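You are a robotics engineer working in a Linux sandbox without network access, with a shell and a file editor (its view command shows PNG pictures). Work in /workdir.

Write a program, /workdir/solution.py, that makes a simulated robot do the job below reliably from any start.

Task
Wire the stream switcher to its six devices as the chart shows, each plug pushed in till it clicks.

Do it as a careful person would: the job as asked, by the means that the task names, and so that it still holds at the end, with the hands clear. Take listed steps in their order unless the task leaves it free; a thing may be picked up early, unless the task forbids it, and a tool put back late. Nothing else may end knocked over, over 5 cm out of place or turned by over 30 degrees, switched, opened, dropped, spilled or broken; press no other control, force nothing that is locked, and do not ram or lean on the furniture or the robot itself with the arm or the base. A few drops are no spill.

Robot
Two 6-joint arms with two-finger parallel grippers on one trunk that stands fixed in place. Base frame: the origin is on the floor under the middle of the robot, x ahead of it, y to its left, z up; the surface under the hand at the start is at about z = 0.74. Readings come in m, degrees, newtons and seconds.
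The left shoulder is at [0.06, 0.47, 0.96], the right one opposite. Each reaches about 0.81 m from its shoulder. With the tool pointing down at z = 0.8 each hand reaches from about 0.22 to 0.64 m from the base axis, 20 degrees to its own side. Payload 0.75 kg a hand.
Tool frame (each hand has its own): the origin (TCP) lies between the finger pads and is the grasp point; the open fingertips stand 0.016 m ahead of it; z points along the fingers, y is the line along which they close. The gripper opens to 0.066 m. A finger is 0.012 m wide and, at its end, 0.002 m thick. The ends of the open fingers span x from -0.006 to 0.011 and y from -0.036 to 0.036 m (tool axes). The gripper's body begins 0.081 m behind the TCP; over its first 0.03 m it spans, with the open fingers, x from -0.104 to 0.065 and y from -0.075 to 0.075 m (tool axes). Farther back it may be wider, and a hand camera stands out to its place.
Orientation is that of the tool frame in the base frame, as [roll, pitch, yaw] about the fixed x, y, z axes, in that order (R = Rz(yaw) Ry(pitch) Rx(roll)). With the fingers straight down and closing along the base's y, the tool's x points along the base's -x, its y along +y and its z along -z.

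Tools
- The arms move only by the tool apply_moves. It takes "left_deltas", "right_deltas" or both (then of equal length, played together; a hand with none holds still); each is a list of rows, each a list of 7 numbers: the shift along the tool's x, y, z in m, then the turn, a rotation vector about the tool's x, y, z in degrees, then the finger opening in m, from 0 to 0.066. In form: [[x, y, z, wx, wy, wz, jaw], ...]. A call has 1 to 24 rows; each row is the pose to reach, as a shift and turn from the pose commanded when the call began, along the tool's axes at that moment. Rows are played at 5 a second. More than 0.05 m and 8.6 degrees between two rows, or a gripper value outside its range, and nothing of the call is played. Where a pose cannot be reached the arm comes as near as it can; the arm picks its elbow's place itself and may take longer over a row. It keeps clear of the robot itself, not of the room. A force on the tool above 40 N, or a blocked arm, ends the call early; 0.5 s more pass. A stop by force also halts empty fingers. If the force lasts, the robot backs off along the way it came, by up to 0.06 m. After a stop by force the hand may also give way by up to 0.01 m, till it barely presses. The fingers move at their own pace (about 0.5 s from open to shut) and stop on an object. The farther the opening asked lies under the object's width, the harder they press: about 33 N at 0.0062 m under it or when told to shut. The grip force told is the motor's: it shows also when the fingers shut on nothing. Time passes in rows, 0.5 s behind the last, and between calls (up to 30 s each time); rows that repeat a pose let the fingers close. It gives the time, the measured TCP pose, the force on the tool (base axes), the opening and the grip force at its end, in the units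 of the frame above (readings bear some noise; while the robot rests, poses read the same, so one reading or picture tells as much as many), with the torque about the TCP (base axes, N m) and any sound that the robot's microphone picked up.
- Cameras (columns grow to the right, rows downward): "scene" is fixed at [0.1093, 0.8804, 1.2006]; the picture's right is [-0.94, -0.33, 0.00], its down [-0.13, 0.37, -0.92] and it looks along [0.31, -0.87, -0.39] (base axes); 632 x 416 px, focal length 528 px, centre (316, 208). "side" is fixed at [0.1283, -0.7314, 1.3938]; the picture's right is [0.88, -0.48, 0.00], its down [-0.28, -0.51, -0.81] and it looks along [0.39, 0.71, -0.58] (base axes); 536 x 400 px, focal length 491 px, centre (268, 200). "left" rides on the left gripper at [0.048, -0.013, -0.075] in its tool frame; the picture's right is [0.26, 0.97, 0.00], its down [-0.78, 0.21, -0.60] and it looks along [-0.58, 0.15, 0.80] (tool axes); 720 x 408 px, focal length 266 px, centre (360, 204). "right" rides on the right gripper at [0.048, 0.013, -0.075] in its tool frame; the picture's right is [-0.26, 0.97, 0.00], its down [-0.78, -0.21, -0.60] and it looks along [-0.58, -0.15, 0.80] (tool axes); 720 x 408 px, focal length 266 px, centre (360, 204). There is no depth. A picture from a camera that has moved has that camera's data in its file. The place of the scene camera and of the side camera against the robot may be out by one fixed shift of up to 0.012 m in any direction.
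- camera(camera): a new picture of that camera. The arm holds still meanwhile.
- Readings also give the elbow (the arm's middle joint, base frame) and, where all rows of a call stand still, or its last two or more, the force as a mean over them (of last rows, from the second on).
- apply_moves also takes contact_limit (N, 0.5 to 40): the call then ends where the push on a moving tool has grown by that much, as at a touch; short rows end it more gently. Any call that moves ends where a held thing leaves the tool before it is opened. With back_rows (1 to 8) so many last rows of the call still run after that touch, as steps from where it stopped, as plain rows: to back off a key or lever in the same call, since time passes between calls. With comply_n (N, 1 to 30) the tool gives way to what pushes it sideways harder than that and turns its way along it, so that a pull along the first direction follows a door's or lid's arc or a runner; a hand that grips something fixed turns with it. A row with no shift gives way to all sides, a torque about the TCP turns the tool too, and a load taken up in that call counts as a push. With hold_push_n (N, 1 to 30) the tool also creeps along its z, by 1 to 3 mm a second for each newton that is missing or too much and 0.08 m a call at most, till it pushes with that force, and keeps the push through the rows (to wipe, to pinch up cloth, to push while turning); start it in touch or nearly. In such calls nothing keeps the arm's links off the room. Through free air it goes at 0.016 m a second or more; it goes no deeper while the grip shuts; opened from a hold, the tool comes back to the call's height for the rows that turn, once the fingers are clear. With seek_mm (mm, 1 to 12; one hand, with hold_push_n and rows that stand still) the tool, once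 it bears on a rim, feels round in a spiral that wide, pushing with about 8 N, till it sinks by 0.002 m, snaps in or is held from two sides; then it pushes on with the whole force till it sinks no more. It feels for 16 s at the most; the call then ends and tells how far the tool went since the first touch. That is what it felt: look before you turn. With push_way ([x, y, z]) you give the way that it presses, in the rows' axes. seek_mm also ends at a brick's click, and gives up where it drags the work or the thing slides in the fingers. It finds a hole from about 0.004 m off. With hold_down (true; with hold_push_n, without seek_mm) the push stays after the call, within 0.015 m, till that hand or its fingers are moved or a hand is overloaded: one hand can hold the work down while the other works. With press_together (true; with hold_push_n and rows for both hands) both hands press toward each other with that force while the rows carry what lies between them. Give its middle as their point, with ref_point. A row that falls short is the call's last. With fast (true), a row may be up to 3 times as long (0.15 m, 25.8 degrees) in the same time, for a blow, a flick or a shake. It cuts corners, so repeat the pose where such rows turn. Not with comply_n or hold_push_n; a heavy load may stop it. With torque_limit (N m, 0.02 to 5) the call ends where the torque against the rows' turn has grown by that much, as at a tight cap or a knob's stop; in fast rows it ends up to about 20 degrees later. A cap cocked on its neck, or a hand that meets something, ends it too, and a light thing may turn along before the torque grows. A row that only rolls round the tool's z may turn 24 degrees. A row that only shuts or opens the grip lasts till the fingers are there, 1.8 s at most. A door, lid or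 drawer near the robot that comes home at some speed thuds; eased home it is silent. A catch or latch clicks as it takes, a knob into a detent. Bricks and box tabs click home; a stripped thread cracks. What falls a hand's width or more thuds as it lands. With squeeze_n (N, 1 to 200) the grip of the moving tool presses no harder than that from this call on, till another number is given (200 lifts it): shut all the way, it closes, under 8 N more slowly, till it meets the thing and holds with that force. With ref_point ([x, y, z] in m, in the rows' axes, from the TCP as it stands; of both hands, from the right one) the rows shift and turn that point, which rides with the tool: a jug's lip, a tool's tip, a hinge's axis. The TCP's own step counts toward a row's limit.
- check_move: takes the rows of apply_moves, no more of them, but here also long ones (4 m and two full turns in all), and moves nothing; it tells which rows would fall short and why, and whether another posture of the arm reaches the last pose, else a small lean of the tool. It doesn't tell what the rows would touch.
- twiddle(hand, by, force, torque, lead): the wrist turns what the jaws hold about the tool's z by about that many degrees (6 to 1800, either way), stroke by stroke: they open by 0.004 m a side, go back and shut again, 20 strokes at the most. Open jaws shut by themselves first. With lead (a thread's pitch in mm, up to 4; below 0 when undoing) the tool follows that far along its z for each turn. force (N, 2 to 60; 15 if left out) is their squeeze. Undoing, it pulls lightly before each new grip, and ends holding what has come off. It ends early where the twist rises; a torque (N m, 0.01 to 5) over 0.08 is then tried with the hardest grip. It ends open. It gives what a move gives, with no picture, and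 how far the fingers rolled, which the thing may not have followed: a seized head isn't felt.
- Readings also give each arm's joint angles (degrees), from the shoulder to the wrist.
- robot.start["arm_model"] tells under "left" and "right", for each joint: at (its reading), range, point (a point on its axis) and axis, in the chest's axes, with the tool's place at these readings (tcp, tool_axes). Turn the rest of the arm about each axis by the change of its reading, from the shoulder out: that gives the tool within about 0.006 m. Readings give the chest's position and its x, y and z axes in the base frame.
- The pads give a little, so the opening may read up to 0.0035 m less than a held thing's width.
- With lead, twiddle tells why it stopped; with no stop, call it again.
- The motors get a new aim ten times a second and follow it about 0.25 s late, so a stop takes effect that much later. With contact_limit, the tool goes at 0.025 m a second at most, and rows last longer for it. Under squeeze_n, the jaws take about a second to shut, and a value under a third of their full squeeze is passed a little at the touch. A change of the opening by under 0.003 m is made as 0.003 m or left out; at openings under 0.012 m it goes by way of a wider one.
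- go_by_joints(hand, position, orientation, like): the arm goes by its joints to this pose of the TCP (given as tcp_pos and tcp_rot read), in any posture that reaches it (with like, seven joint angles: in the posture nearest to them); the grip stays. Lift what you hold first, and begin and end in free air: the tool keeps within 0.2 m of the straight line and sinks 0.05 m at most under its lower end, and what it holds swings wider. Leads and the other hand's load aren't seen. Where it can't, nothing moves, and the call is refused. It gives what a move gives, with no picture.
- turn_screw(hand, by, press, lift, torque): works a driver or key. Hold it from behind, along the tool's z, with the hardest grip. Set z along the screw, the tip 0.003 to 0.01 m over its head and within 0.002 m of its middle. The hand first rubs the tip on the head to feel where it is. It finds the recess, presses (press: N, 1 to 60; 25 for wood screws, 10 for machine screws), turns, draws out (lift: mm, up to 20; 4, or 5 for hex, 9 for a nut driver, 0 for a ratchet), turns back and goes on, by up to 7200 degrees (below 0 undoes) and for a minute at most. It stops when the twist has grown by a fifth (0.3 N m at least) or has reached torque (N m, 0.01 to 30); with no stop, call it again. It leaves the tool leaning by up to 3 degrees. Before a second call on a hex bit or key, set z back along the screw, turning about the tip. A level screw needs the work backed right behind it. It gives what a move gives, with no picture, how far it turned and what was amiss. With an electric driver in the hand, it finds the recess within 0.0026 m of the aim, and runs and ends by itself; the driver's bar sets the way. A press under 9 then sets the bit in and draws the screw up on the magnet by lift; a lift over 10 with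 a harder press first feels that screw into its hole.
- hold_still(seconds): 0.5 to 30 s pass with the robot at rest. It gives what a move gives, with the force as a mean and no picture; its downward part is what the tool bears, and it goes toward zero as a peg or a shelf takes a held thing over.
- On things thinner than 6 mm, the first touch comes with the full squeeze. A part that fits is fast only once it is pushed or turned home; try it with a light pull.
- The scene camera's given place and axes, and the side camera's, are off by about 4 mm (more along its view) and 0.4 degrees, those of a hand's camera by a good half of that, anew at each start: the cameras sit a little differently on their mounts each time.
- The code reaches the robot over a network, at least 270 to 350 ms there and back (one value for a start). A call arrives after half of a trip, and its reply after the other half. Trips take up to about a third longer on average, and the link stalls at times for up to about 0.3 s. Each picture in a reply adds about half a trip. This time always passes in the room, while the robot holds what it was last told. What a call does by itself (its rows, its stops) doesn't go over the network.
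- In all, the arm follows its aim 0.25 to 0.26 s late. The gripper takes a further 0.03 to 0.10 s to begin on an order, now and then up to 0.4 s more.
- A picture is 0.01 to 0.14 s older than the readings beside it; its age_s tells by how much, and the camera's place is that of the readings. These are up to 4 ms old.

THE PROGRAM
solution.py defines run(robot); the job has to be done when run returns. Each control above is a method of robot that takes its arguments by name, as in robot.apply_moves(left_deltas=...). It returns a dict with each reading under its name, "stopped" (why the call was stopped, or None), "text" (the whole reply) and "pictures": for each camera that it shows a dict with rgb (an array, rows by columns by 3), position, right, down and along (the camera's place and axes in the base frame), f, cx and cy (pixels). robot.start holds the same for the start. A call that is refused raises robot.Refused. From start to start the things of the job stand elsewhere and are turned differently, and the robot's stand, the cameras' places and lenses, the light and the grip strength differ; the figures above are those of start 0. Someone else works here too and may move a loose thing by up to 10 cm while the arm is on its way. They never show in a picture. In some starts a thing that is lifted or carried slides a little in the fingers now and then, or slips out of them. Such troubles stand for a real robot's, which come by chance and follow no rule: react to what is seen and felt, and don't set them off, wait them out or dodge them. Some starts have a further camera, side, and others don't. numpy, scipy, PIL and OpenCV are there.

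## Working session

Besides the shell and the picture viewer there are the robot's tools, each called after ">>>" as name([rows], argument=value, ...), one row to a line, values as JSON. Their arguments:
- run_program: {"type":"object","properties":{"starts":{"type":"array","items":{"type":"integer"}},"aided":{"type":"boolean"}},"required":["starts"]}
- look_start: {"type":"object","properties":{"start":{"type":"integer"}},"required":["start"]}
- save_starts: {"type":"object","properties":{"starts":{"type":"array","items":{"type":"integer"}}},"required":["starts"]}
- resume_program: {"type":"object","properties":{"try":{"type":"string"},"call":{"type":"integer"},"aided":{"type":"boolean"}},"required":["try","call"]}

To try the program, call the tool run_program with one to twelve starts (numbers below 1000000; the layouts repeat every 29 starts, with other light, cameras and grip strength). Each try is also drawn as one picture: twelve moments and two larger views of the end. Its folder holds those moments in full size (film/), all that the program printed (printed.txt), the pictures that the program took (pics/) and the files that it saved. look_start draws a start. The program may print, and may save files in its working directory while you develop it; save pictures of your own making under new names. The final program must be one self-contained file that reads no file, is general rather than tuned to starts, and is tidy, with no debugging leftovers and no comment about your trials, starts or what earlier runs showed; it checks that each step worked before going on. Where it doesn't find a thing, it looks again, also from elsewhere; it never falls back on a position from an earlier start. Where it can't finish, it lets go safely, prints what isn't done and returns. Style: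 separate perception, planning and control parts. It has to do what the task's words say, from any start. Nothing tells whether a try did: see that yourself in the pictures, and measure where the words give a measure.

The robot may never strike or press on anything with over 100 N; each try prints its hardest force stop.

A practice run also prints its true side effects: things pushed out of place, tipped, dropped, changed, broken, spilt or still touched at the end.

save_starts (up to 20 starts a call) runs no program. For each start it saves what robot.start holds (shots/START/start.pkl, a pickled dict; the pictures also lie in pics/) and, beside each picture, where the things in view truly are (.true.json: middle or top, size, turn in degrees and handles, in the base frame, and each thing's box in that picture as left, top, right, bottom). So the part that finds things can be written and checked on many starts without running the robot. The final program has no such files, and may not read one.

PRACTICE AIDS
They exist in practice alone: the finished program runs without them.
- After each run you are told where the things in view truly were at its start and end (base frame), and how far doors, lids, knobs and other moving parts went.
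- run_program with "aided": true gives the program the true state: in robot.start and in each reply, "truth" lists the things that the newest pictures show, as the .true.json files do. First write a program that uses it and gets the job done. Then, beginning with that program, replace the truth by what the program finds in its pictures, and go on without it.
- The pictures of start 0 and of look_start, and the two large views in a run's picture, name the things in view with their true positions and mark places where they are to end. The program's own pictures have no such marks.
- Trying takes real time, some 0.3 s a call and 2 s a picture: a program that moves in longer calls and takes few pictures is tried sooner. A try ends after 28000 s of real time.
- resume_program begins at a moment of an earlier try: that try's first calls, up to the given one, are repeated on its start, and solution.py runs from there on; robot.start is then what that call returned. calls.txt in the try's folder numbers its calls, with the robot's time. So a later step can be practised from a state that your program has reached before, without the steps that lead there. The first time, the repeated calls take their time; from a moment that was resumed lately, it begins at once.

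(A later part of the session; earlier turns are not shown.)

```bash
cd /workdir; cat src/p3_edges.py src/p7_arm.py
```

```text
# ---------------------------------------------------------------- perception: pictures and edges

Edges = namedtuple("Edges", "points pixels normals expected")


def sample(image, pixels):
    maps = np.asarray(pixels, np.float32) - 0.5
    return cv2.remap(image, maps[..., 0], maps[..., 1], cv2.INTER_LINEAR, borderMode=cv2.BORDER_REPLICATE)


def disc(size):
    return cv2.getStructuringElement(cv2.MORPH_ELLIPSE, (size, size))


class Sight:
    """One picture of a hand's camera, with the readings that go with it."""

    def __init__(self, hand, picture, joints, jaw):
        self.hand, self.joints, self.jaw = hand, joints, jaw
        self.rgb = picture["rgb"].astype(np.float32)
        self.grey = self.rgb.mean(2)
        self.focal, self.centre = picture["f"], np.array([picture["cx"], picture["cy"]])
        axes = np.c_[picture["right"], picture["down"], picture["along"]]
        self.read_pose = frame(picture["position"], Rotation.from_matrix(axes).as_rotvec())
        self.hidden = np.zeros(self.grey.shape, np.uint8)
        brightest = self.rgb.max(2)
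        neutral = self.rgb[(brightest > 45) & (self.rgb.min(2) > 0.72 * brightest)]
        balance = np.median(neutral / neutral.mean(1, keepdims=True), 0) if len(neutral) > 500 else 1
        smooth = cv2.GaussianBlur(self.rgb / balance, (0, 0), 0.6)
        self.hue, saturation, self.value = cv2.split(cv2.cvtColor(smooth, cv2.COLOR_RGB2HSV))
        self.chroma = saturation * self.value

    def strength(self, colour, brightness):
        hue, saturation = HUES[colour]
        apart = abs((self.hue - hue + 180) % 360 - 180)
        return np.clip((24 - apart) / 10, 0, 1) * self.chroma / (brightness + 10) / saturation

    def likeness(self, colour):
        """How much each pixel has a lead's colour, from 0 to 1; for white, how much it lacks colour."""
        if colour not in HUES:
            return np.clip(2.5 - 10 * self.chroma / (self.value + 10), 0, 1)
        return np.clip(1.6 * self.strength(colour, self.value) - 0.4, 0, 1)

    def tone(self, colour):
        """A picture in which a lead of that colour is brighter than what is round it."""
        if colour not in HUES:
            return self.grey
        return 40 + 100 * self.strength(colour, cv2.GaussianBlur(self.value, (0, 0), 4))

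    def project(self, points):
        """Pixels of points given in the camera's frame."""
        return points[..., :2] / np.maximum(points[..., 2:], 1e-3) * self.focal + self.centre

    def rays(self, pixels):
        return np.c_[(pixels - self.centre) / self.focal, np.ones(len(pixels))]

    def cover(self, pieces, pose, margin):
        """Mask of the convex pieces of a thing at a pose in the camera's frame."""
        mask = np.zeros_like(self.hidden)
        for piece in pieces:
            points = place(pose, piece)
            points = points[points[:, 2] > 0.005]
            if len(points) > 2:
                corners = np.round(self.project(points) - 0.5).astype(np.int32)
                cv2.fillConvexPoly(mask, cv2.convexHull(corners), 1)
        return cv2.dilate(mask, disc(2 * margin + 1))

    def shows(self, pixels, hidden):
        height, width = self.grey.shape
        inside = ((pixels > 3) & (pixels < [width - 3, height - 3])).all(-1)
        columns, rows = np.moveaxis(np.clip(pixels, 0, [width - 1, height - 1]).astype(int), -1, 0)
        return inside & (hidden[rows, columns] == 0)

    def outline(self, piece, pose, spacing=3.0):
        """Points along the silhouette of a convex piece, with their pixels and outward normals."""
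        points = place(pose, piece)
        ahead = points[:, 2] > 0.02
        if ahead.sum() < 3:
            return np.zeros((0, 3)), np.zeros((0, 2)), np.zeros((0, 2))
        pixels = self.project(points[ahead])
        ring = cv2.convexHull(pixels.astype(np.float32), returnPoints=False).ravel()
        ring = np.r_[ring, ring[0]]
        sides = np.diff(pixels[ring], axis=0)
        ends = np.r_[0, np.cumsum(length(sides) + 1e-9)]
        count = max(10, int(ends[-1] / spacing))
        along = (np.arange(count) + 0.5) * ends[-1] / count
        outward = np.c_[sides[:, 1], -sides[:, 0]] / np.diff(ends)[:, None]
        near = min(1.5, ends[-1] / 16)
        before, here, after = (outward[np.searchsorted(ends[1:-1], (along + d) % ends[-1])]
                               for d in (-near, 0, near))
        smooth = (before * after).sum(1) > 0.3
        points = np.stack([np.interp(along, ends, axis) for axis in piece[ahead][ring].T], 1)[smooth]
        return points, self.project(place(pose, points)), here[smooth]

    def edges(self, image, outline, hidden, reach, sign=1):
        """Steps from bright to dark (sign -1: dark to bright) across an outline, within reach of it."""
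        seen = self.shows(outline[1], hidden)
        points, pixels, normals = (part[seen] for part in outline)
        if not len(points):
            return Edges(points, pixels, normals, 0)
        offsets = np.arange(-reach - 1, reach + 1.01, 0.25)
        lines = pixels[:, None] + offsets[:, None] * normals[:, None]
        sideways = normals[:, None, ::-1] * [-1, 1]
        profile = sum(sample(image, lines + k * sideways) for k in (-1, 0, 1)) / 3
        drop, offsets = sign * (profile[:, :-8] - profile[:, 8:]), offsets[4:-4]
        best = np.arange(len(drop)), np.argmax(drop * np.exp(-0.5 * (offsets / reach) ** 2), 1)
        weight = np.maximum(drop - 0.6 * drop[best][:, None], 0) * (abs(offsets - offsets[best[1], None]) < 1.6)
        offset = (weight * offsets).sum(1) / (weight.sum(1) + 1e-9)
        contrast = drop[best] / (2 * profile[:, 4:-4][best] + 10)
        good = (contrast > 0.035) & (abs(offset) < reach - 0.3)
        return Edges(points[good], (pixels + offset[:, None] * normals)[good], normals[good], len(points))

    def misses(self, edges, pose):
        return ((self.project(place(pose, edges.points)) - edges.pixels) * edges.normals).sum(1)

    def agreement(self, edges, pose):
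        """Number of edge points that a pose explains."""
        return int((abs(self.misses(edges, pose)) < 0.9).sum())

    def dark_spots(self):
        """Middles and areas (pixels) of small dark patches on an even ground: possible sockets."""
        grey = cv2.GaussianBlur(self.grey, (0, 0), 0.6)
        ground = cv2.morphologyEx(grey, cv2.MORPH_CLOSE, disc(25))
        spots = []
        for share in (0.8, 0.68, 0.55):
            count, labels, stats, middles = cv2.connectedComponentsWithStats(np.uint8(grey < share * ground))
            for label in np.flatnonzero(self.shows(middles, self.hidden) & (stats[:, 4] >= 3) & (stats[:, 4] < 900)):
                x, y, width, height, _ = stats[label]
                middle = middles[label] + 0.5
                if min(x, y) < 3 or any(length(middle - spot[:2]) < 3 for spot in spots):
                    continue
                window = np.s_[y - 3:y + height + 3, x - 3:x + width + 3]
                patch, spot = grey[window], np.uint8(labels[window] == label)
                inner, outer = (cv2.dilate(spot, np.ones((size, size), np.uint8)) > 0 for size in (3, 7))
                low, usual, high = np.percentile(patch[outer & ~inner], [10, 50, 90])
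                if low > 0.8 * usual and high < 1.25 * usual and usual > 20 and patch[spot > 0].min() < 0.7 * usual:
                    spots.append(np.r_[middle, np.clip((usual - patch[inner]) / (0.7 * usual), 0, 1).sum()])
        return np.reshape(spots, (-1, 3))


def join(parts):
    return Edges(*(np.vstack(column) for column in list(zip(*parts))[:3]), sum(part.expected for part in parts))


Estimate = namedtuple("Estimate", "value spread")


def fit_edges(sight, prior, poses_of, edges_of, reaches, start=None, free=None):
    """Robust fit of a state to a picture.

    poses_of(state) gives the poses of some things in the camera's frame, edges_of(poses, reach)
    the edges found for each. Returns the new estimate and, for each thing, the number of edge
    points that it explains and the number that should be in view.
    """
    state = np.array(prior.value if start is None else start, float)
    stiffness = np.linalg.inv(prior.spread)
    for reach in reaches:
        found = edges_of(poses_of(state), reach)

        def misses(trial):
            return np.concatenate([sight.misses(*pair) for pair in zip(found, poses_of(trial))])

        miss = misses(state)
        slope = np.zeros((len(miss), len(state)))
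        for index in range(len(state)) if free is None else free:
            nudged = state.copy()
            nudged[index] += 1e-6
            slope[:, index] = (misses(nudged) - miss) / 1e-6
        for _ in range(3):
            weight = 1 / (1 + (4 * miss / reach) ** 2) / 0.6 ** 2
            information = slope.T @ (slope * weight[:, None]) + stiffness
            step = -np.linalg.solve(information, slope.T @ (weight * miss) + stiffness @ (state - prior.value))
            state, miss = state + step, miss + slope @ step
    tally = [(sight.agreement(edges, pose), edges.expected) for edges, pose in zip(found, poses_of(state))]
    return Estimate(state, np.linalg.inv(information)), tally


# ---------------------------------------------------------------- control: one arm

class Arm:
    """Moves one hand to true poses, making up for its readings' errors and its joints' friction."""

    # A joint sags by so much per metre of lever, and sticks till its aim leads it by so much more.
    SAG = np.array([0, 2.3, 2.2, 0, 0, 0]) * DEG
    FRICTION = np.array([0.2, 0.62, 0.55, 0.28, 0.22, 0.36]) * DEG

    def __init__(self, rig, hand):
        self.rig, self.hand = rig, hand
        self.chain = rig.survey.chains[hand]
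        self.aim, self.aim_joints = self.read_pose, self.joints
        self.jaw, self.held = self.opening, None

    @property
    def joints(self):
        return np.radians(self.rig.reply[self.hand + "_joint angles"])[self.chain.moving]

    @property
    def read_pose(self):
        return read_pose(self.rig.reply, self.hand)

    @property
    def opening(self):
        return self.rig.reply[self.hand + "_gripper_width"]

    @property
    def pose(self):
        return self.rig.survey.tool(self.hand, self.joints, self.read_pose)

    def play(self, aims, **options):
        """Send poses to the motors, 24 at a time; returns why they were stopped, if they were."""
        for first in range(0, len(aims), 24):
            steps = [untwist(inverse(self.aim) @ aim) for aim in aims[first:first + 24]]
            rows = [[*step[:3], *np.degrees(step[3:]), self.jaw] for step in steps]
            reply = self.rig.call("apply_moves", **{self.hand + "_deltas": np.array(rows).tolist()}, **options)
            self.aim = aims[first:first + 24][-1]
            self.aim_joints, _ = self.chain.solve(self.aim, self.joints)
            if reply["stopped"]:
                return reply["stopped"]
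        return None

    def led(self, target, way, lead):
        """The aim that brings the joints to a target when they come to it by a given way."""
        lead = np.where(way > 0.04 * DEG, np.maximum(lead, self.FRICTION), lead)
        lead = np.where(way < -0.04 * DEG, np.minimum(lead, -self.FRICTION), lead)
        return self.chain.forward(target + self.sag(target) + lead)

    def sag(self, joints):
        return self.SAG * self.chain.jacobian(joints)[1][2]

    def move(self, *goals, pace=0.03, jaw=None, **options):
        """Go along straight lines through true poses."""
        self.jaw = self.jaw if jaw is None else jaw
        joints, aims = self.joints, [self.aim]
        for goal in goals:
            target, _ = self.rig.survey.joints_for(self.hand, goal, joints)
            near, _ = self.rig.survey.joints_for(self.hand, toward(goal, self.chain.forward(joints), 0.01), target)
            aims += between(aims[-1], self.led(target, target - near, np.zeros(6)), pace)
            joints = target
        return self.play(aims[1:], **options)

    def settle(self, goal, point, tolerance, rounds=4):
        """Nudge the hand till a point that it carries is where it would be with the tool at the goal."""
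        for _ in range(rounds):
            if length(place(self.pose, point) - place(goal, point)) < tolerance:
                return True
            target, _ = self.rig.survey.joints_for(self.hand, goal, self.joints)
            lead = np.clip(self.aim_joints - self.joints - self.sag(target), -3 * self.FRICTION, 3 * self.FRICTION)
            self.play(between(self.aim, self.led(target, target - self.joints, lead), 0.03))
        return length(place(self.pose, point) - place(goal, point)) < tolerance

    def grip(self, jaw, **options):
        self.jaw = jaw
        self.play([self.aim], **options)

    def anchor(self, goal):
        """Go to a true pose in free air by an absolute order, after which the aim is known again."""
        target, _ = self.rig.survey.joints_for(self.hand, goal, self.joints)
        aim, like = self.chain.forward(target), np.zeros(7)
        like[self.chain.moving] = np.degrees(target)
        angles = Rotation.from_matrix(aim[:3, :3]).as_euler("xyz", degrees=True)
        self.rig.call("go_by_joints", hand=self.hand, position=aim[:3, 3].tolist(),
                      orientation=angles.tolist(), like=like.tolist())
        self.aim, self.aim_joints = aim, target

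    def look(self):
        """Take a picture and let the survey learn from it."""
        picture = self.rig.robot.camera(camera=self.hand)["pictures"][self.hand]
        sight, survey = Sight(self.hand, picture, self.joints, self.opening), self.rig.survey
        survey.begin(sight)
        fingers = sight.hidden
        if self.held:
            pose = inverse(survey.mount(self.hand)) @ self.held.pose
            sight.hidden = fingers | sight.cover(plug_pieces(self.held.colour), pose, 6)
        sight.fits = survey.update(sight) if self.hand in survey.locked else {}
        sight.hidden = fingers
        return sight


class Rig:
    """The robot, its newest readings and what is known of the room."""

    def __init__(self, robot):
        self.robot, self.reply = robot, robot.start
        start = robot.start
        mounts = {hand: inverse(read_pose(start, hand)) @ Sight(hand, start["pictures"][hand], None, 0).read_pose
                  for hand in HANDS}
        self.survey = Survey({hand: Chain(start, hand) for hand in HANDS}, mounts)
        self.arms = {hand: Arm(self, hand) for hand in HANDS}

    def call(self, control, **arguments):
        self.reply = getattr(self.robot, control)(**arguments)
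        return self.reply


def read_pose(reply, hand):
    turn = Rotation.from_euler("xyz", reply[hand + "_tcp_rot"], degrees=True)
    return frame(reply[hand + "_tcp_pos"], turn.as_rotvec())
```

```bash
cd /workdir; cat src/p4_survey.py
```

```text
# ---------------------------------------------------------------- perception: arms and boxes

class Survey:
    """Running estimate of how each arm's readings err and of where the boxes stand.

    For each arm: an offset for every joint, the camera's misplacement on the hand, and a small
    rest that holds only near the present pose. For each box: x, y and heading.
    """

    ARM_SPREAD = np.r_[[1.2 * DEG] * 3, [3 * DEG] * 3, [2.5 * MM] * 3, [0.3 * DEG] * 3,
                       [0.6 * MM] * 3, [0.2 * DEG] * 3]
    UNKNOWN = np.array([0.1, 0.1, 6 * DEG])

    def __init__(self, chains, mounts):
        self.chains, self.mounts = chains, mounts
        self.index = {hand: np.arange(18) + 18 * k for k, hand in enumerate(HANDS)}
        self.index.update({box: np.arange(3) + 36 + 3 * k for k, box in enumerate(BOXES)})
        spread = np.r_[self.ARM_SPREAD, self.ARM_SPREAD, np.tile(self.UNKNOWN, len(BOXES)), 2 * MM]
        self.estimate = Estimate(np.zeros(len(spread)), np.diag(spread ** 2))
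        self.known, self.locked = [], set()
        self.last_joints = {}

    def part(self, name, state=None):
        return (self.estimate.value if state is None else state)[self.index[name]]

    def correction(self, hand, joints, state=None):
        """The frames before and behind a read tool pose that make it the true one."""
        state = self.estimate.value if state is None else state
        errors, chain = self.part(hand, state), self.chains[hand]
        before = chain.forward(joints + errors[:6]) @ inverse(chain.forward(joints))
        before[2, 3] += state[-1]
        return before, twist(errors[12:])

    def tool(self, hand, joints, read_pose, state=None):
        before, behind = self.correction(hand, joints, state)
        return before @ read_pose @ behind

    def joints_for(self, hand, goal, near):
        """The joint readings at which the tool truly is at a goal, and by how much they miss it."""
        errors = self.part(hand)
        goal = frame((0, 0, -self.estimate.value[-1])) @ goal @ inverse(twist(errors[12:]))
        joints, miss = self.chains[hand].solve(goal, near + errors[:6])
        return joints - errors[:6], miss

    def mount(self, hand, state=None):
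        return twist(self.part(hand, state)[6:12]) @ self.mounts[hand]

    def tool_in(self, sight, state=None):
        return self.tool(sight.hand, sight.joints, sight.read_pose @ inverse(self.mounts[sight.hand]), state)

    def camera(self, sight, state=None):
        return self.tool_in(sight, state) @ self.mount(sight.hand, state)

    def box(self, box, state=None):
        x, y, heading = self.part(box, state)
        return level((x, y, SOCKET_HEIGHT), heading)

    def socket(self, box, colour):
        return self.box(box) @ frame((0, socket_offsets(box)[colour] * MM, 0))

    def loosened(self, box, spread, pose=None):
        """The estimate with more doubt about a box, which may also be given a new pose."""
        value, doubt = self.estimate.value.copy(), self.estimate.spread.copy()
        doubt[self.index[box], self.index[box]] += np.square(spread)
        if pose is not None:
            value[self.index[box]] = pose
        return Estimate(value, doubt)

    def begin(self, sight):
        """Mask the fingers in a new picture and let the arm's local error fade with its travel."""
        travel = abs(sight.joints - self.last_joints.get(sight.hand, sight.joints)).max()
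        self.last_joints[sight.hand] = sight.joints
        keep, local = np.exp(-0.15 - travel / (25 * DEG)), self.index[sight.hand][12:]
        value, spread = self.estimate
        value[local] *= keep
        spread[local] *= keep
        spread[:, local] *= keep
        spread[local, local] += (1 - keep ** 2) * self.ARM_SPREAD[12:] ** 2
        sight.hidden = sight.cover(finger_pieces(sight.jaw), inverse(self.mount(sight.hand)), 3)

    def fit_fingers(self, sight):
        """Find where the camera sits on its hand from the outline of the open, empty fingers."""
        pieces = finger_pieces(sight.jaw)

        def edges_of(poses, reach):
            hidden = sight.cover(pieces[2:], poses[0], 8)
            outlines = [sight.outline(piece, poses[0], 5) for piece in pieces[:2]]
            return [join([sight.edges(sight.grey, [part[outline[0][:, 2] > -0.015] for part in outline],
                                      hidden, reach, -1) for outline in outlines])]

        estimate, [(good, expected)] = fit_edges(
            sight, self.estimate, lambda state: [inverse(self.mount(sight.hand, state))], edges_of,
            (16, 10, 6, 3, 2), free=self.index[sight.hand][6:12])
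        if good > 0.7 * expected:
            self.estimate = estimate
        return good > 0.7 * expected

    def spots(self, sight):
        """Possible sockets as rows of x, y, area and pixel."""
        spots, camera = sight.dark_spots(), self.camera(sight)
        rays = sight.rays(spots[:, :2]) @ camera[:3, :3].T
        spots, rays = spots[rays[:, 2] < -0.15], rays[rays[:, 2] < -0.15]
        depth = (SOCKET_HEIGHT - camera[2, 3]) / rays[:, 2]
        area = spots[:, 2] * (depth / sight.focal) ** 2 / abs(rays[:, 0])
        return np.c_[camera[:2, 3] + depth[:, None] * rays[:, :2], area, spots[:, :2]]

    def fit_boxes(self, sight, boxes, prior, reaches, edges_of=None, start=None):
        def poses_of(state):
            world = inverse(self.camera(sight, state))
            return [world @ self.box(box, state) for box in boxes]

        def plate_edges(poses, reach):
            return [box_edges(sight, box, pose, reach) for box, pose in zip(boxes, poses)]

        free = np.r_[np.concatenate([self.index[name] for name in [sight.hand, *boxes]]), -1]
        return fit_edges(sight, prior, poses_of, edges_of or plate_edges, reaches, start, free)

    def lock(self, sight):
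        """First fix of an arm, on the switcher's row of sockets."""
        spots = self.spots(sight)
        for pose, pairs in switcher_guesses(spots)[:4]:
            prior = self.estimate if self.known else self.loosened("switcher", np.zeros(3), pose)
            points = np.repeat([(0, socket_offsets("switcher")[colour] * MM, 0) for colour in pairs], 2, 0)
            pixels = np.repeat(spots[list(pairs.values()), 3:], 2, 0)
            marks = Edges(points, pixels, np.tile(np.eye(2), (len(pairs), 1)), len(points))
            rough, _ = self.fit_boxes(sight, ["switcher"], prior, (200, 30, 8), lambda poses, reach: [marks])
            fine, [(good, expected)] = self.fit_boxes(sight, ["switcher"], prior, (6, 4, 2.5, 2), start=rough.value)
            if good > 70 and good > 0.75 * expected:
                self.estimate, self.known = fine, self.known or ["switcher"]
                self.locked.add(sight.hand)
                return True
        return False

    def in_view(self, sight, box):
        pose = inverse(self.camera(sight)) @ self.box(box)
        return box_edges(sight, box, pose, 1).expected >= 12

    def update(self, sight, reaches=(6, 3, 2)):
        """Refine everything from the known boxes in a picture; returns how well each one fits."""
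        boxes = [box for box in self.known if self.in_view(sight, box)]
        shares = {}
        while boxes:
            estimate, tally = self.fit_boxes(sight, boxes, self.estimate, reaches)
            shares.update({box: good / max(expected, 1) for box, (good, expected) in zip(boxes, tally)})
            worst = min(boxes, key=shares.get)
            if shares[worst] > 0.5:
                self.estimate = estimate
                break
            boxes.remove(worst)
        return shares

    def discover(self, sight, boxes):
        """Look for devices by their socket and plate, anywhere along the switcher's row."""
        spots = self.spots(sight)
        for box in boxes:
            colour, = socket_offsets(box)
            row = self.part("switcher")
            taken = [(self.box(other)[1, 3], PLATE_WIDTH[other] * MM / 2) for other in self.known if other != box]
            best = 0.8, None
            for x, y, area, *_ in spots:
                if abs(x - row[0]) > 0.13 or abs(np.log(area / socket_area(colour))) > 0.6:
                    continue
                if any(abs(y - middle) < half for middle, half in taken):
                    continue
                prior = self.loosened(box, self.UNKNOWN, (x, y, 0))
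                estimate, _ = self.fit_boxes(sight, [box], prior, (5, 3, 2))
                share = box_likeness(sight, box, inverse(self.camera(sight, estimate.value))
                                     @ self.box(box, estimate.value))
                best = max(best, (share, estimate), key=lambda entry: entry[0])
            if best[1] is not None:
                self.estimate = best[1]
                self.known = [other for other in self.known if other != box] + [box]


def box_outlines(sight, box, pose):
    """Outlines of a box's plate and sockets, each with the sign of its edge."""
    if box == "router":
        rim = sight.outline(section((PLATE_WIDTH[box], ROUTER_FRONT)), pose, 5)
        top = (rim[0][:, 2] > 0) & (abs(rim[0][:, 1]) < 0.45 * PLATE_WIDTH[box] * MM)
        outlines = [([part[top] for part in rim], -1)]
    else:
        outlines = [(sight.outline(section((PLATE_WIDTH[box], PLATE_HEIGHT)), pose, 4), 1)]
    for colour, offset in socket_offsets(box).items():
        outlines.append((sight.outline(section(CHART[colour].socket, -0.3, offset), pose, 2.5), -1))
    return outlines


def box_edges(sight, box, pose, reach):
    return join([sight.edges(sight.grey, outline, sight.hidden, reach, sign)
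                 for outline, sign in box_outlines(sight, box, pose)])


def box_likeness(sight, box, pose):
    """Share of edge points found in the worst matched of a device's socket, plate and plate ends."""
    (plate, sign), (socket, _) = box_outlines(sight, box, pose)
    parts = [(plate, sign), (socket, -1)]
    if box != "router":
        ends = plate[0][:, 1] / (PLATE_WIDTH[box] * MM / 2)
        parts += [([part[side * ends > 0.999] for part in plate], sign) for side in (1, -1)]
    found = [sight.edges(sight.grey, outline, sight.hidden, 2, sign) for outline, sign in parts]
    return min(sight.agreement(edges, pose) / max(edges.expected, 3) for edges in found)


def switcher_guesses(spots):
    """Ways in which dark spots could be the switcher's sockets, best first: (pose, spot of each lead)."""
    colours = sorted(CHART, key=lambda colour: CHART[colour].port)
    areas = np.array([socket_area(colour) for colour in colours])
    pitch, guesses = PORT_PITCH * MM, {}
    for first, second, gap in product(spots, spots, range(2, 6)):
        step = (second[:2] - first[:2]) / gap
        if not (0.7 * pitch < -step[1] < 1.5 * pitch and abs(step[0]) < 0.3 * abs(step[1])):
            continue
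        for port in range(6 - gap):
            places = first[:2] + np.outer(np.arange(6) - port, step)
            sizes = np.log(spots[:, 2] / (areas[:, None] * (step @ step) / pitch ** 2))
            match = np.exp(-0.5 * ((length(places[:, None] - spots[:, :2]) / 0.005) ** 2 + (sizes / 0.6) ** 2))
            pairs = {colour: row.argmax() for colour, row in zip(colours, match) if row.max() > 0.2}
            if len(pairs) >= 4:
                pose = np.r_[places.mean(0), np.arctan2(step[0], -step[1])]
                guesses[tuple(pairs.items())] = match.max(1).sum(), pose, pairs
    return [guess[1:] for guess in sorted(guesses.values(), key=lambda guess: -guess[0])]
```

```bash
cd /workdir; cat src/p5_plugs.py dev/xc.py dev/x2.py dev/hooks.py dev/lib.py dev/show.py
```

```text
# ---------------------------------------------------------------- perception: plugs

LYING = np.array([8 * MM, 8 * MM, 1.5 * MM, 4 * DEG, 3 * DEG, 15 * DEG])
HELD = np.array([4 * MM, 0.7 * MM, 2 * MM, 2 * DEG, 5 * DEG, 2 * DEG])

Plug = namedtuple("Plug", "colour pose share seen")


def plug_edges(sight, tone, colour, pose, reach):
    body, boot, _ = plug_pieces(colour)
    rim = sight.outline(body, pose, 2.5)
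    neck = sight.outline(boot, pose, 2.5)
    sides = neck[0][:, 0] > boot[:, 0].min() + MM
    return join([sight.edges(tone, rim, sight.hidden | sight.cover([boot], pose, 2), reach),
                 sight.edges(tone, [part[sides] for part in neck],
                             sight.hidden | sight.cover([body], pose, 2), reach)])


def fit_plug(sight, camera, colour, guess, spread, reaches=(8, 5, 3, 2), start=None):
    """Refine a plug's pose; camera and guess are given in the same frame."""
    tone, seen_from = sight.tone(colour), inverse(camera) @ guess
    estimate, [(good, expected)] = fit_edges(
        sight, Estimate(np.zeros(6), np.diag(spread ** 2)), lambda step: [seen_from @ twist(step)],
        lambda poses, reach: [plug_edges(sight, tone, colour, poses[0], reach)], reaches, start)
    pose = seen_from @ twist(estimate.value)
    pixels = sight.outline(plug_pieces(colour)[0], pose)[1]
    seen = sight.shows(pixels, sight.hidden).sum() / max(len(pixels), 1)
    return Plug(colour, camera @ pose, good / max(expected, 1), seen)


class Plan:
    """The table as seen from straight above; rows run along x, columns along y."""

    CELL = 1.5 * MM
    CORNER = np.array([0.16, -0.68])
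    SHAPE = (330, 910)

    def __init__(self, sight, camera, height=TABLE + 8 * MM):
        cells = np.moveaxis(np.indices(self.SHAPE), 0, -1)
        points = place(inverse(camera), np.dstack([self.CORNER + cells * self.CELL, np.full(self.SHAPE, height)]))
        self.sight, self.pixels = sight, sight.project(points)
        self.seen = sight.shows(self.pixels, sight.hidden) & (points[..., 2] > 0.03) & (length(points) < 0.45)

    def likeness(self, colour):
        likeness = sample(self.sight.likeness(colour), self.pixels) * self.seen
        if colour not in HUES:
            grey = sample(self.sight.grey, self.pixels)
            ground = cv2.morphologyEx(np.where(self.seen, grey, 255), cv2.MORPH_OPEN, disc(21))
            likeness *= np.clip((grey / (ground + 5) - 1.1) / 0.2, 0, 1)
        return likeness

    def plug_guesses(self, colour, count=6):
        """Places and headings at which a thick patch of a colour has a lead at one end only."""
        size, likeness = CHART[colour].body, self.likeness(colour)
        thick = cv2.morphologyEx(likeness, cv2.MORPH_OPEN, disc(5))
        along, across = np.meshgrid(np.arange(-size[0] - 24, 14, 1.5), np.arange(-19.5, 20, 1.5))
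        body = (along > -size[0]) & (along < 0) & (abs(across) < size[1] / 2)
        cord = (along < -size[0] - 3) & (abs(across) < 3)
        clear = ((abs(across) > size[1] / 2 + 4) & (abs(across) < size[1] / 2 + 9) & (along < 0)
                 | (along > 5) & (abs(across) < size[1] / 2))
        headings = np.arange(36) * 10 * DEG
        ways = np.c_[np.cos(headings), np.sin(headings)][:, None, None]
        offsets = (ways * along[..., None] + ways[..., ::-1] * [-1, 1] * across[..., None]) * MM / self.CELL
        patches = cv2.blur(thick, (7, 7))
        guesses = []
        for _ in range(count):
            middle = np.array(np.unravel_index(patches.argmax(), self.SHAPE))
            if patches[tuple(middle)] < 0.35:
                break
            cv2.circle(patches, (int(middle[1]), int(middle[0])), 14, 0, -1)
            best = -1, None
            for ahead, aside in product(range(2, int(size[0] / 1.5), 2), (-2, 0, 2)):
                fronts = middle + ahead * ways + aside * ways[..., ::-1] * [-1, 1]
                cells = (fronts + offsets)[..., ::-1] + 0.5
                score = (sample(thick, cells[:, body]).mean(1) + 0.5 * sample(likeness, cells[:, cord]).mean(1)
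                         - sample(likeness, cells[:, clear]).mean(1))
                if score.max() > best[0]:
                    best = score.max(), np.r_[self.CORNER + fronts[score.argmax(), 0, 0] * self.CELL,
                                              headings[score.argmax()]]
            guesses.append(best)
        return [guess for guess in guesses if guess[0] > 0.5]


def find_plugs(sight, camera, plan, colour):
    """The plugs of one colour that lie on the table in a picture."""
    plugs = []
    for score, (x, y, heading) in plan.plug_guesses(colour):
        guess = level((x, y, TABLE + CHART[colour].body[2] * MM / 2), heading)
        plug = fit_plug(sight, camera, colour, guess, LYING)
        plugs.append((score, plug))
    return plugs

def tool_at(x, y, z, lean, heading=0):
    return level((x, y, z), heading * DEG) @ leaning(lean * DEG)

def survey_all(rig, hands=HANDS):
    S = rig.survey
    for h in HANDS:
        a = rig.arms[h]; a.anchor(tool_at(0.30, SIDE[h] * 0.33, 0.98, 0))
        s = a.look(); dbg('fingers', S.fit_fingers(s))
    for h in hands:
        a = rig.arms[h]; k = SIDE[h]
        for v in ((0.46, 0.1, 0.9, 20, 0), (0.46, 0.2, 0.9, 20, 0), (0.46, 0.32, 0.9, 15, 0), (0.46, 0.22, 0.86, 30, -15), (0.46, 0.12, 0.85, 38, 10)):
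            a.move(tool_at(v[0], k * v[1], v[2], v[3], k * v[4]), jaw=0.0); s = a.look()
            if h not in S.locked: dbg('lock', S.lock(s))
            if S.known: S.discover(s, [b for b in BOXES if b not in S.known])
        yield h
        a.move(tool_at(0.30, k * 0.33, 0.98, 0))


PINCH = np.array([3.5, 0, 11]) * MM
def fmt(T): return f"{(T[:3,3]*1e3).round(1)} {np.degrees(Rotation.from_matrix(T[:3,:3]).as_euler('xyz')).round(1)}"
def grip_in_plug(colour, lean):
    R = leaning(lean); low = place(R, [8.4 * MM, 0, 16.5 * MM]); pin = place(R, PINCH)
    return frame((-0.018 - pin[0], 0, -CHART[colour].body[2] * MM / 2 + 1.5 * MM - low[2])) @ R

def see_plugs(rig, h):
    S = rig.survey; a = rig.arms[h]; k = SIDE[h]; plugs = []
    for v in ((0.40, 0.08, 0.93, 0, 0), (0.40, 0.22, 0.93, 0, 0), (0.40, 0.38, 0.93, 0, 0)):
        a.move(tool_at(v[0], k * v[1], v[2], v[3], k * v[4]), jaw=0.066); s = a.look(); cam = S.camera(s); plan = Plan(s, cam)
        for c in CHART:
            for sc, p in find_plugs(s, cam, plan, c):
                if p.share > 0.75 and p.seen > 0.8 and abs(heading_of(p.pose)) < 1 and p.pose[0, 3] < S.part('switcher')[0] and all(length(p.pose[:3, 3] - q.pose[:3, 3]) > 0.025 for q in plugs): plugs.append(p)
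    dbg(h, [(p.colour, p.pose[:2, 3].round(3).tolist()) for p in plugs]); return plugs

def flat(p): return level((*p.pose[:2, 3], TABLE + CHART[p.colour].body[2] * MM / 2), heading_of(p.pose))
def pick(rig, h, p, lean):
    S = rig.survey; a = rig.arms[h]; c = p.colour; G = grip_in_plug(c, lean); w = CHART[c].body[1] * MM
    a.move(raised(flat(p) @ G @ frame((0, 0, -0.05)), 0.01), jaw=w + 0.02)
    s = a.look(); p = fit_plug(s, S.camera(s), c, flat(p), LYING); dbg('hover', s.n, fmt(p.pose), p.share, p.seen)
    a.move(flat(p) @ G @ frame((0, 0, -0.012)), pace=0.015)
    s = a.look(); p = fit_plug(s, S.camera(s), c, flat(p), LYING); dbg('low', s.n, fmt(p.pose), p.share, p.seen)
    dbg('settle', a.settle(flat(p) @ G, PINCH, 1.2 * MM), fmt(inverse(flat(p) @ G) @ a.pose))
    a.grip(0.0)
    s = a.look(); g = inverse(S.tool_in(s)) @ flat(p); q = fit_plug(s, S.mount(h), c, g, HELD * [1, 3, 0.4, 1, 0.4, 2]); dbg('shut', s.n, 'guess', fmt(g), 'fit', fmt(q.pose), q.share, q.seen, a.opening)
    a.held = q
    a.move(raised(a.pose, 0.035), pace=0.015); check(rig, h, 'lift')
def check(rig, h, tag):
    S = rig.survey; a = rig.arms[h]
    s = a.look(); q = fit_plug(s, S.mount(h), a.held.colour, a.held.pose, HELD, (6, 4, 3, 2)); d = inverse(a.held.pose) @ q.pose
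    dbg(tag, s.n, 'moved in hand', fmt(d), round(q.share, 2), round(q.seen, 2), {k[:3]: round(v, 2) for k, v in s.fits.items()}); a.held = q
def rel(rig, h, box):
    a = rig.arms[h]; c = a.held.colour
    return fmt(inverse(rig.survey.socket(box, c)) @ a.pose @ a.held.pose @ frame((CHART[c].tip[0] * MM, 0, 0)))
def line_up(rig, h, box, gap=0.005):
    S = rig.survey; a = rig.arms[h]; c = a.held.colour; T = CHART[c].tip[0] * MM
    goal = lambda d: S.socket(box, c) @ frame((-T - d, 0, 0)) @ inverse(a.held.pose)
    a.move(raised(goal(0.035), 0.025)); check(rig, h, 'carried')
    a.move(goal(0.014), pace=0.012); check(rig, h, 'near'); dbg(' rel', rel(rig, h, box))
    for k in range(2):
        ok = a.settle(goal(gap), place(a.held.pose, [T, 0, 0]), 0.8 * MM); dbg(' settle', ok, rel(rig, h, box)); check(rig, h, 'lined'); dbg(' rel', rel(rig, h, box))
def run(robot):
    rig = Rig(robot); S = rig.survey; h = 'left'; a = rig.arms[h]
    next(survey_all(rig, [h])); plugs = see_plugs(rig, h)
    for c, box, lean, sel in (('yellow', 'switcher', 28, min), ('purple', 'mic', 25, min)):
        p = sel([p for p in plugs if p.colour == c], key=lambda p: p.pose[1, 3])
        pick(rig, h, p, lean * DEG); line_up(rig, h, box)
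        way = a.held.pose[:3, 0].tolist()
        a.play([a.aim] * 3, hold_push_n=25, seek_mm=4, push_way=way); dbg(' rel', rel(rig, h, box), fmt(S.box(box)))
        S.estimate = S.loosened(box, [0.01, 0.003, 0.03]); check(rig, h, 'pushed'); dbg(' rel', rel(rig, h, box), fmt(S.box(box)))
        robot.camera(camera='scene')
        q = a.joints; a.play([a.aim] * 2); dbg('still', np.degrees(a.joints - q).round(1))
        a.held = None; a.grip(CHART[c].body[1] * MM + 0.01); a.look()
        a.play(between(a.aim, raised(a.aim, 0.06), 0.02)); a.look()
        a.anchor(raised(a.pose, 0.02))


# ---- dev hooks
import pickle as _pk, traceback as _tb
_LOG = []; _N = [0]; VERB = [False]
np.set_printoptions(precision=4, suppress=True, linewidth=200)
_DBG = open('dbg.txt', 'w')
def dbg(*a): print(*a, file=_DBG, flush=True)
_call = Rig.call
def _lcall(self, control, **a):
    _N[0] += 1
    r = _call(self, control, **a)
    extra = [l for l in r['text'].split('\n') if not l.startswith(('left_', 'right_', 'chest', 'time', 'left joints allow', 'right joints allow'))]
    _LOG.append(dict(kind='call', n=_N[0], control=control, args=a, reply={k: v for k, v in r.items() if k not in ('pictures',)},
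                     aim={h: x.aim for h, x in self.arms.items()}, pose={h: x.pose for h, x in self.arms.items()}))
    if True:
        h = a.get('hand') or ('left' if 'left_deltas' in a else 'right')
        dbg(f"  #{_N[0]} t{r['time']} {h[0]} {(self.arms[h].pose[:3, 3]*1e3).round(1)} F{r[h+'_contact_force']} w{r[h+'_gripper_width']} {r['stopped'] or ''} {extra or ''}")
    return r
Rig.call = _lcall
_look = Arm.look
def _llook(self):
    _N[0] += 1
    before = Estimate(*[x.copy() for x in self.rig.survey.estimate])
    s = _look(self); S = self.rig.survey; s.n = _N[0]
    _LOG.append(dict(kind='look', n=_N[0], hand=s.hand, joints=s.joints, jaw=s.jaw, cam=S.camera(s), mount=S.mount(s.hand), tool=S.tool_in(s), fits=s.fits,
                     boxes={b: S.box(b) for b in S.known}, before=tuple(before), known=list(S.known)))
    return s
Arm.look = _llook
_run = run
def run(robot):
    try: _run(robot)
    except Exception: _tb.print_exc(); print(_tb.format_exc())
    finally: _pk.dump(_LOG, open('log.pkl', 'wb'))
import glob, pickle, sys, time, json
sys.path.insert(0,'/workdir/dev')
_src=''.join(open(f).read() for f in sorted(glob.glob('/workdir/src/p*.py')))
open('/tmp/_lib.py','w').write(_src)
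exec(compile(_src,'/tmp/_lib.py','exec'))
from util import start, runpics, gain
from mont import mont
np.set_printoptions(precision=4,suppress=True,linewidth=200)
def new_survey(st):
    chains={h:Chain(st,h) for h in HANDS}
    mounts={h:inverse(read_pose(st,h))@Sight(h,st['pictures'][h],None,0).read_pose for h in HANDS}
    return Survey(chains,mounts)
def old_sights(run):
    return [Sight(p['hand'],p,np.radians(p['q'])[[0,1,3,4,5,6]],p['jaw']) for p in runpics(run) if p['hand'] in HANDS]
def canvas(s,k=2,g=1.3):
    return cv2.resize(gain(s.rgb,g),None,fx=k,fy=k,interpolation=cv2.INTER_CUBIC)
def dots(im,px,c,k=2):
    for p in px:
        if abs(p).max()<3000: cv2.circle(im,tuple(int(v) for v in np.round((p*k-0.5)*16)),10,c,-1,cv2.LINE_AA,4)
def draw_boxes(im,S,s,k=2):
    w=inverse(S.camera(s))
    for b in S.known:
        for o,sg in box_outlines(s,b,w@S.box(b)): dots(im,o[1],(0,255,0),k)
def surveyed(run):
    """survey on an old run; returns survey and sights with .cam"""
    st=start(int(run.split('start')[1])); S=new_survey(st); P=old_sights(run)
    if len(P)>40:
        order=[21,45,4,5,3,2,1,0]+list(range(6,12))+[28,29,27,26,25,24]+list(range(30,36))
    else: order=range(len(P))
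    for h in HANDS:
        s=Sight(h,st['pictures'][h],np.radians(st[h+'_joint angles'])[[0,1,3,4,5,6]],st[h+'_gripper_width'])
        if len(P)<=40: S.begin(s); print('fingers',S.fit_fingers(s))
    out=[]
    for rep in range(2):
      for i in order:
        s=P[i]; S.begin(s)
        if i in(21,45) and len(P)>40:
            if not rep: S.fit_fingers(s)
            S.begin(s); sh={}
        elif s.hand not in S.locked:
            if not S.lock(s): continue
            sh={}
        else: sh=S.update(s)
        if S.known: S.discover(s,[b for b in BOXES if b not in S.known])
        s.cam=S.camera(s); s.tool=S.tool_in(s); s.sh=sh; s.mount=S.mount(s.hand)
        if rep: out.append(s)
    return S,out
def load_sv(run):
    L=pickle.load(open(f'/tmp/sv_{run}.pkl','rb')); out=[]
    for d in L[:-1]:
        s=Sight(d['hand'],dict(rgb=d['rgb'],f=266.,cx=360.,cy=204.,right=[1,0,0],down=[0,1,0],along=[0,0,1],position=[0,0,0]),None,d['jaw']); s.cam=d['cam']; s.hidden=d['hidden']; s.sh=d['sh']; out.append(s)
    return out,L[-1]
def draw_plug(im,s,colour,pose,k=2,c=(0,255,255)):
    for pc in plug_pieces(colour): dots(im,s.outline(pc,pose,3)[1],c,k)
from util import loadpic
def log(run):
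    L=pickle.load(open(f'/workdir/runs/{run}/log.pkl','rb'))
    F=sorted((f for f in glob.glob(f'/workdir/runs/{run}/pics/*.png') if not f.split('/')[-1].startswith('000_') and f.endswith(('left.png','right.png'))),key=lambda f:int(f.split('/')[-1].split('_')[0]))
    for e,f in zip([e for e in L if e['kind']=='look'],F): e['file']=f; assert e['hand'] in f
    return L
def sight_of(run,e):
    s=Sight(e['hand'],loadpic(e['file']),e['joints'],e['jaw'])
    s.cam=e['cam']; s.mount=e['mount']; s.tool=e['tool']; s.sh=e['fits']; s.n=e['n']; s.boxes=e['boxes']
    s.hidden=s.cover(finger_pieces(s.jaw),inverse(s.mount),3); return s
def sights(run,dz=0):
    P=[sight_of(run,e) for e in log(run) if e["kind"]=="look"]
    for s in P: s.cam=raised(s.cam,dz)
    return P
from lib import *
# show.py run n1,n2,.. [cols] : zoomed centre crops of looks
run=sys.argv[1]; ns=[int(x) for x in sys.argv[2].split(',')]; cols=int(sys.argv[3]) if len(sys.argv)>3 else 4; full=len(sys.argv)>4
ims=[];lb=[]
for e in log(run):
    if e['kind']=='look' and e['n'] in ns:
        s=sight_of(run,e); g=min(2.2,170/np.percentile(s.grey,85)); k=1 if full else 2; im=canvas(s,k,g)
        for c,T in e.get('plugs',[]): draw_plug(im,s,c,T,k)
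        if e.get('boxes'):
            for b,T in e['boxes'].items():
                for o,sg in box_outlines(s,b,inverse(s.cam)@T): dots(im,o[1][::2],(0,255,0),k)
        ims.append(im if full else im[100:560,530:910]); lb.append(str(e['n']))
mont(ims,'/workdir/view/a.png',cols,float(sys.argv[4]) if full else 1,labels=lb)
```

```bash
cd /workdir; cut -c1-260 runs/009_start0/dbg.txt | tail -70; ls runs/009_start0 runs/009_start0/film; cat dev/util.py dev/mont.py
```

```text
lift 32 moved in hand [ 0.9  0.3 -0.4] [ 0.1 -0.5  0.1] 0.98 0.58 {'swi': 1.0, 'mic': 1.0, 'rou': 1.0}
  #33 t41.4 l [498.4 159.3 801.7] F[-7.1, 5.4, 2.4] w0.0149  
carried 34 moved in hand [-0.1  0.2 -0. ] [0.2 0.1 0.5] 1.0 0.58 {'swi': 1.0, 'cam': 1.0, 'mic': 0.93, 'rou': 1.0}
  #35 t43.6 l [522.  157.9 777.9] F[-8.4, 5.3, 2.3] w0.0149  
near 36 moved in hand [-0.6 -0.2  0.3] [-0.   0.1  0. ] 0.94 0.57 {'swi': 1.0, 'cam': 1.0, 'mic': 0.94}
 rel [-14.2  -1.3   2.8] [-0.1 -0.  -0.2]
  #37 t45.1 l [529.7 159.5 775.2] F[-9.6, 7.3, 2.1] w0.0149  
  #38 t46.1 l [532.1 157.6 775.4] F[-5.5, 5.1, 2.5] w0.0149  
  #39 t47.1 l [529.8 160.3 773.1] F[8.3, -7.7, -5.9] w0.0149  
  #40 t48.1 l [530.9 157.9 775.5] F[-2.6, 2.2, -5.7] w0.0149  
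 settle False [-4.9 -1.1  0.4] [-0.4  0.2  0.4]
lined 41 moved in hand [-0.1  0.1  0. ] [0.2 0.3 0.3] 1.0 0.57 {'swi': 1.0, 'cam': 0.98, 'mic': 1.0}
 rel [-4.9 -0.9  0.7] [-0.1  0.5  0.7]
  #42 t49.7 l [531.  159.  775.6] F[9.2, -8.3, -4.8] w0.0149  
  #43 t50.9 l [529.4 160.6 774.2] F[-0.6, 0.4, 2.6] w0.0149  
  #44 t51.9 l [532.3 158.4 776.9] F[-4.0, 4.0, 2.8] w0.0149  
  #45 t52.9 l [530.9 158.1 775.8] F[1.7, -1.5, 1.8] w0.0149  
 settle False [-4.8 -1.3  0.9] [-0.2  0.1 -0.1]
lined 46 moved in hand [-0.1  0.1  0. ] [0.2 0.2 0.2] 1.0 0.57 {'swi': 1.0, 'cam': 1.0, 'mic': 0.96}
 rel [-5.  -1.5  0.4] [0.  0.3 0.1]
  #47 t67.3 l [536.7 155.1 769.5] F[-3.3, 2.2, 1.6] w0.0147 stopped in row 3 (left hand): the force on the tool passed its limit at 40 N (the readings are from after the stop); the commanded pose is now the measured one ['the left tool went since the first tou
 rel [-0.4 -5.6 -8.2] [ 0.3  5.1 -2.3] [571.  55. 763.] [0.  0.  1.3]
pushed 48 moved in hand [-0.8  0.2 -1.2] [-0.8  3.4  0.8] 1.0 0.56 {'swi': 1.0, 'cam': 0.99, 'mic': 1.0}
 rel [ -1.8  -5.3 -10.1] [-0.4  8.5 -1.3] [571.   55.2 763. ] [0.  0.  1.2]
  #49 t69.5 l [536.5 154.9 769.3] F[-3.2, 2.3, 0.4] w0.0147  ['stops so far: 1, the hardest at 40 N']
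still [0. 0. 0. 0. 0. 0.]
  #50 t70.7 l [536.6 154.8 769.4] F[-1.5, 1.5, 0.6] w0.0258  ['stops so far: 1, the hardest at 40 N']
  #52 t72.7 l [538.2 157.2 815.4] F[-1.7, 0.1, -5.7] w0.0258  ['stops so far: 1, the hardest at 40 N']
  #54 t74.3 l [534.1 160.8 814.5] F[8.0, -6.3, -4.2] w0.0258  ['stops so far: 1, the hardest at 40 N']
  #55 t76.8 l [451.4 357.4 815.8] F[7.8, -3.2, -3.9] w0.0338  ['stops so far: 1, the hardest at 40 N']
hover 56 [487.1 366.3 747.4] [-6.3 -2.2 24.6] 0.410958904109589 1.0
  #57 t78.9 l [466.8 354.9 771.5] F[-6.2, 2.5, 3.5] w0.0338  ['stops so far: 1, the hardest at 40 N']
low 58 [486.4 367.4 747.2] [ 0.3  1.7 30.8] 1.0 1.0
  #59 t80.5 l [471.8 356.8 762.4] F[-7.3, 4.5, 4.6] w0.0338  ['stops so far: 1, the hardest at 40 N']
  #60 t81.4 l [470.3 358.2 760.9] F[1.6, -1.5, 2.6] w0.0338  ['stops so far: 1, the hardest at 40 N']
  #61 t82.5 l [467.9 358.4 758.7] F[3.2, -1.9, -5.1] w0.0338  ['stops so far: 1, the hardest at 40 N']
  #62 t83.5 l [469.9 357.6 759.8] F[7.5, -2.1, -4.7] w0.0338  ['stops so far: 1, the hardest at 40 N']
settle True [-0.2  0.   0.3] [ 0.2 -0.   0.2]
  #63 t84.7 l [470.2 356.8 760.1] F[6.2, -1.4, -0.9] w0.013  ['stops so far: 1, the hardest at 40 N']
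shut 64 guess [-11.9   0.8  19.8] [-179.6  -25.2  179.6] fit [-11.6   0.3  18.9] [-179.5  -27.5  178.4] 0.9523809523809523 0.5194805194805194 0.013
  #65 t86.6 l [471.6 356.3 796.9] F[0.4, 0.0, -5.1] w0.013  ['stops so far: 1, the hardest at 40 N']
lift 66 moved in hand [ 1.9  0.3 -0.8] [ 0.4 -1.8 -0. ] 0.93 0.54 {'cam': 1.0, 'mic': 0.98}
  #67 t89.0 l [485.1 238.  802.7] F[-6.4, 5.3, 2.2] w0.013  ['stops so far: 1, the hardest at 40 N']
carried 68 moved in hand [ 1.   0.2 -0.4] [ 0.3 -1.3  0.6] 0.86 0.53 {'swi': 0.99}
  #69 t91.0 l [505.2 239.  778.9] F[-7.3, 3.9, 2.5] w0.013  ['stops so far: 1, the hardest at 40 N']
near 70 moved in hand [-2.3 -0.2  1.2] [-0.3  2.2 -0. ] 0.83 0.53 {'swi': 0.97, 'mic': 1.0, 'rou': 1.0}
 rel [-15.1  -0.8   2.4] [-0.3  1.8 -0.2]
  #71 t92.6 l [516.1 240.6 774.5] F[-7.7, 4.2, 3.2] w0.013  ['stops so far: 1, the hardest at 40 N']
  #72 t93.6 l [516.8 241.7 774.9] F[-5.5, 4.3, 1.9] w0.013  ['stops so far: 1, the hardest at 40 N']
  #73 t94.6 l [514.5 240.4 774.1] F[7.8, -5.1, -4.9] w0.013  ['stops so far: 1, the hardest at 40 N']
  #74 t95.6 l [513.5 239.1 774.4] F[7.8, -5.3, -5.2] w0.013  ['stops so far: 1, the hardest at 40 N']
 settle False [-6.7 -1.4 -0.8] [-0.2  0.3 -0. ]
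lined 75 moved in hand [-0.7 -0.3  0.3] [-0.1  0.7 -0.6] 0.98 0.52 {'swi': 0.97, 'mic': 1.0, 'rou': 1.0}
 rel [-7.4 -1.9 -0.6] [-0.3  1.  -0.7]
  #76 t97.4 l [515.6 242.6 775.1] F[1.2, 1.0, 3.4] w0.013  ['stops so far: 1, the hardest at 40 N']
  #77 t98.4 l [516.4 239.7 774.7] F[-7.2, 4.3, 3.3] w0.013  ['stops so far: 1, the hardest at 40 N']
  #78 t99.4 l [517.  239.4 774.9] F[7.8, -4.4, -3.9] w0.013  ['stops so far: 1, the hardest at 40 N']
  #79 t100.4 l [514.4 239.8 773.5] F[8.6, -4.8, -6.0] w0.013  ['stops so far: 1, the hardest at 40 N']
 settle False [-6.3 -0.8 -1. ] [-0.1  0.1 -0. ]
lined 80 moved in hand [ 0.2  0.1 -0.1] [-0.1 -0.1  0. ] 1.0 0.53 {'swi': 0.98, 'mic': 1.0, 'rou': 1.0}
 rel [-6.1 -0.9 -1.1] [-0.2  0.1  0. ]
  #81 t105.7 l [551.9 244.8 774.8] F[-1.8, 1.7, 4.0] w0.0128 stopped in row 3 (left hand): the force on the tool passed its limit at 40 N (the readings are from after the stop); the commanded pose is now the measured one ['the left tool went since the first to
 rel [31.4  1.9 -0.9] [0.7 1.4 0.4] [569.3 244.6 763. ] [0.  0.  4.2]
pushed 82 moved in hand [-0.1 -0.1  0.5] [ 0.2 -0.7 -0.5] 0.86 0.53 {'swi': 0.99, 'cam': 0.98, 'mic': 0.23}
 rel [31.4  1.1  0. ] [ 0.9  0.7 -0.1] [569.1 244.7 763. ] [0.  0.  4.2]
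  #83 t107.9 l [551.7 244.3 774.9] F[-3.3, 2.3, 2.5] w0.0128  ['stops so far: 2, the hardest at 40 N']
still [ 0.   0.   0.   0.   0.  -0.1]
  #84 t109.2 l [552.2 243.5 775. ] F[-1.6, 0.7, 0.6] w0.0238  ['stops so far: 2, the hardest at 40 N']
  #86 t111.1 l [552.1 246.7 821.9] F[-1.1, 1.0, -5.2] w0.0238  ['stops so far: 2, the hardest at 40 N']
  #88 t112.8 l [545.4 250.5 820.9] F[2.1, -1.9, -4.9] w0.0238  ['stops so far: 2, the hardest at 40 N']
runs/009_start0:
calls.txt
dbg.txt
film
film.png
log.pkl
pics
printed.txt
solution.py

runs/009_start0/film:
00_0s.png
01_13s.png
02_20s.png
03_32s.png
04_44s.png
05_67s.png
06_68s.png
07_80s.png
08_93s.png
09_106s.png
10_107s.png
11_113s.png
import pickle, json, glob, numpy as np, cv2
from PIL import Image
def start(s): return pickle.load(open(f'/workdir/shots/{s}/start.pkl','rb'))
def camR(p): 
    R=np.stack([p['right'],p['down'],p['along']],1); u,_,v=np.linalg.svd(R); return u@v
def proj(p,P):
    q=(np.asarray(P)-p['position'])@camR(p); return q[...,:2]/q[...,2:]*p['f']+[p['cx'],p['cy']]
def back(p,uv,z):
    uv=np.asarray(uv,float); d=np.concatenate([(uv-[p['cx'],p['cy']])/p['f'],np.ones(uv.shape[:-1]+(1,))],-1)@camR(p).T
    return p['position']+d*((z-p['position'][2])/d[...,2:])
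def ortho(p,z,x0,x1,y0,y1,res):
    X,Y=np.meshgrid(np.arange(x1,x0,-res),np.arange(y1,y0,-res),indexing='ij')
    uv=proj(p,np.stack([X,Y,0*X+z],-1)).astype(np.float32)-0.5
    return cv2.remap(p['rgb'],uv[...,0],uv[...,1],cv2.INTER_CUBIC)
def loadpic(f):
    p={k:(np.array(v) if isinstance(v,list) else v) for k,v in json.load(open(f[:-4]+'.json')).items()}
    p['rgb']=np.array(Image.open(f).convert('RGB')); return p
def runpics(run):
    out=[]
    for e in pickle.load(open(f'/workdir/runs/{run}/log.pkl','rb')):
        if e[0]=='move': last=e[4]
        if e[0]=='pic':
            h=e[1]; p=dict(e[2]['pictures'][h]); p['hand']=h
            if h in('left','right'):
                p['q']=np.array(last[h+'_joint angles']); p['jaw']=last[h+'_gripper_width']; p['tcp']=np.array(last[h+'_tcp_pos']); p['rot']=last[h+'_tcp_rot']; p['force']=last[h+'_contact_force']
            out.append(p)
    return out
def gain(im,g): return np.clip(im.astype(float)*g,0,255).astype(np.uint8)
import sys
from PIL import Image, ImageDraw
def mont(files,out,cols=2,scale=1.0,crop=None,labels=None):
    ims=[Image.open(f).convert('RGB') if isinstance(f,str) else Image.fromarray(f) for f in files]
    if crop: ims=[i.crop(crop) for i in ims]
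    ims=[i.resize((int(i.width*scale),int(i.height*scale)),Image.LANCZOS) for i in ims]
    w=max(i.width for i in ims);h=max(i.height for i in ims)
    rows=(len(ims)+cols-1)//cols
    M=Image.new('RGB',(w*cols,h*rows))
    for k,i in enumerate(ims):
        d=ImageDraw.Draw(i)
        l=labels[k] if labels else (files[k][-32:] if isinstance(files[k],str) else str(k))
        d.text((2,2),l,fill=(255,255,0))
        M.paste(i,((k%cols)*w,(k//cols)*h))
    M.save(out)
if __name__=='__main__':
    mont(sys.argv[4:],sys.argv[1],int(sys.argv[2]),float(sys.argv[3]))
```

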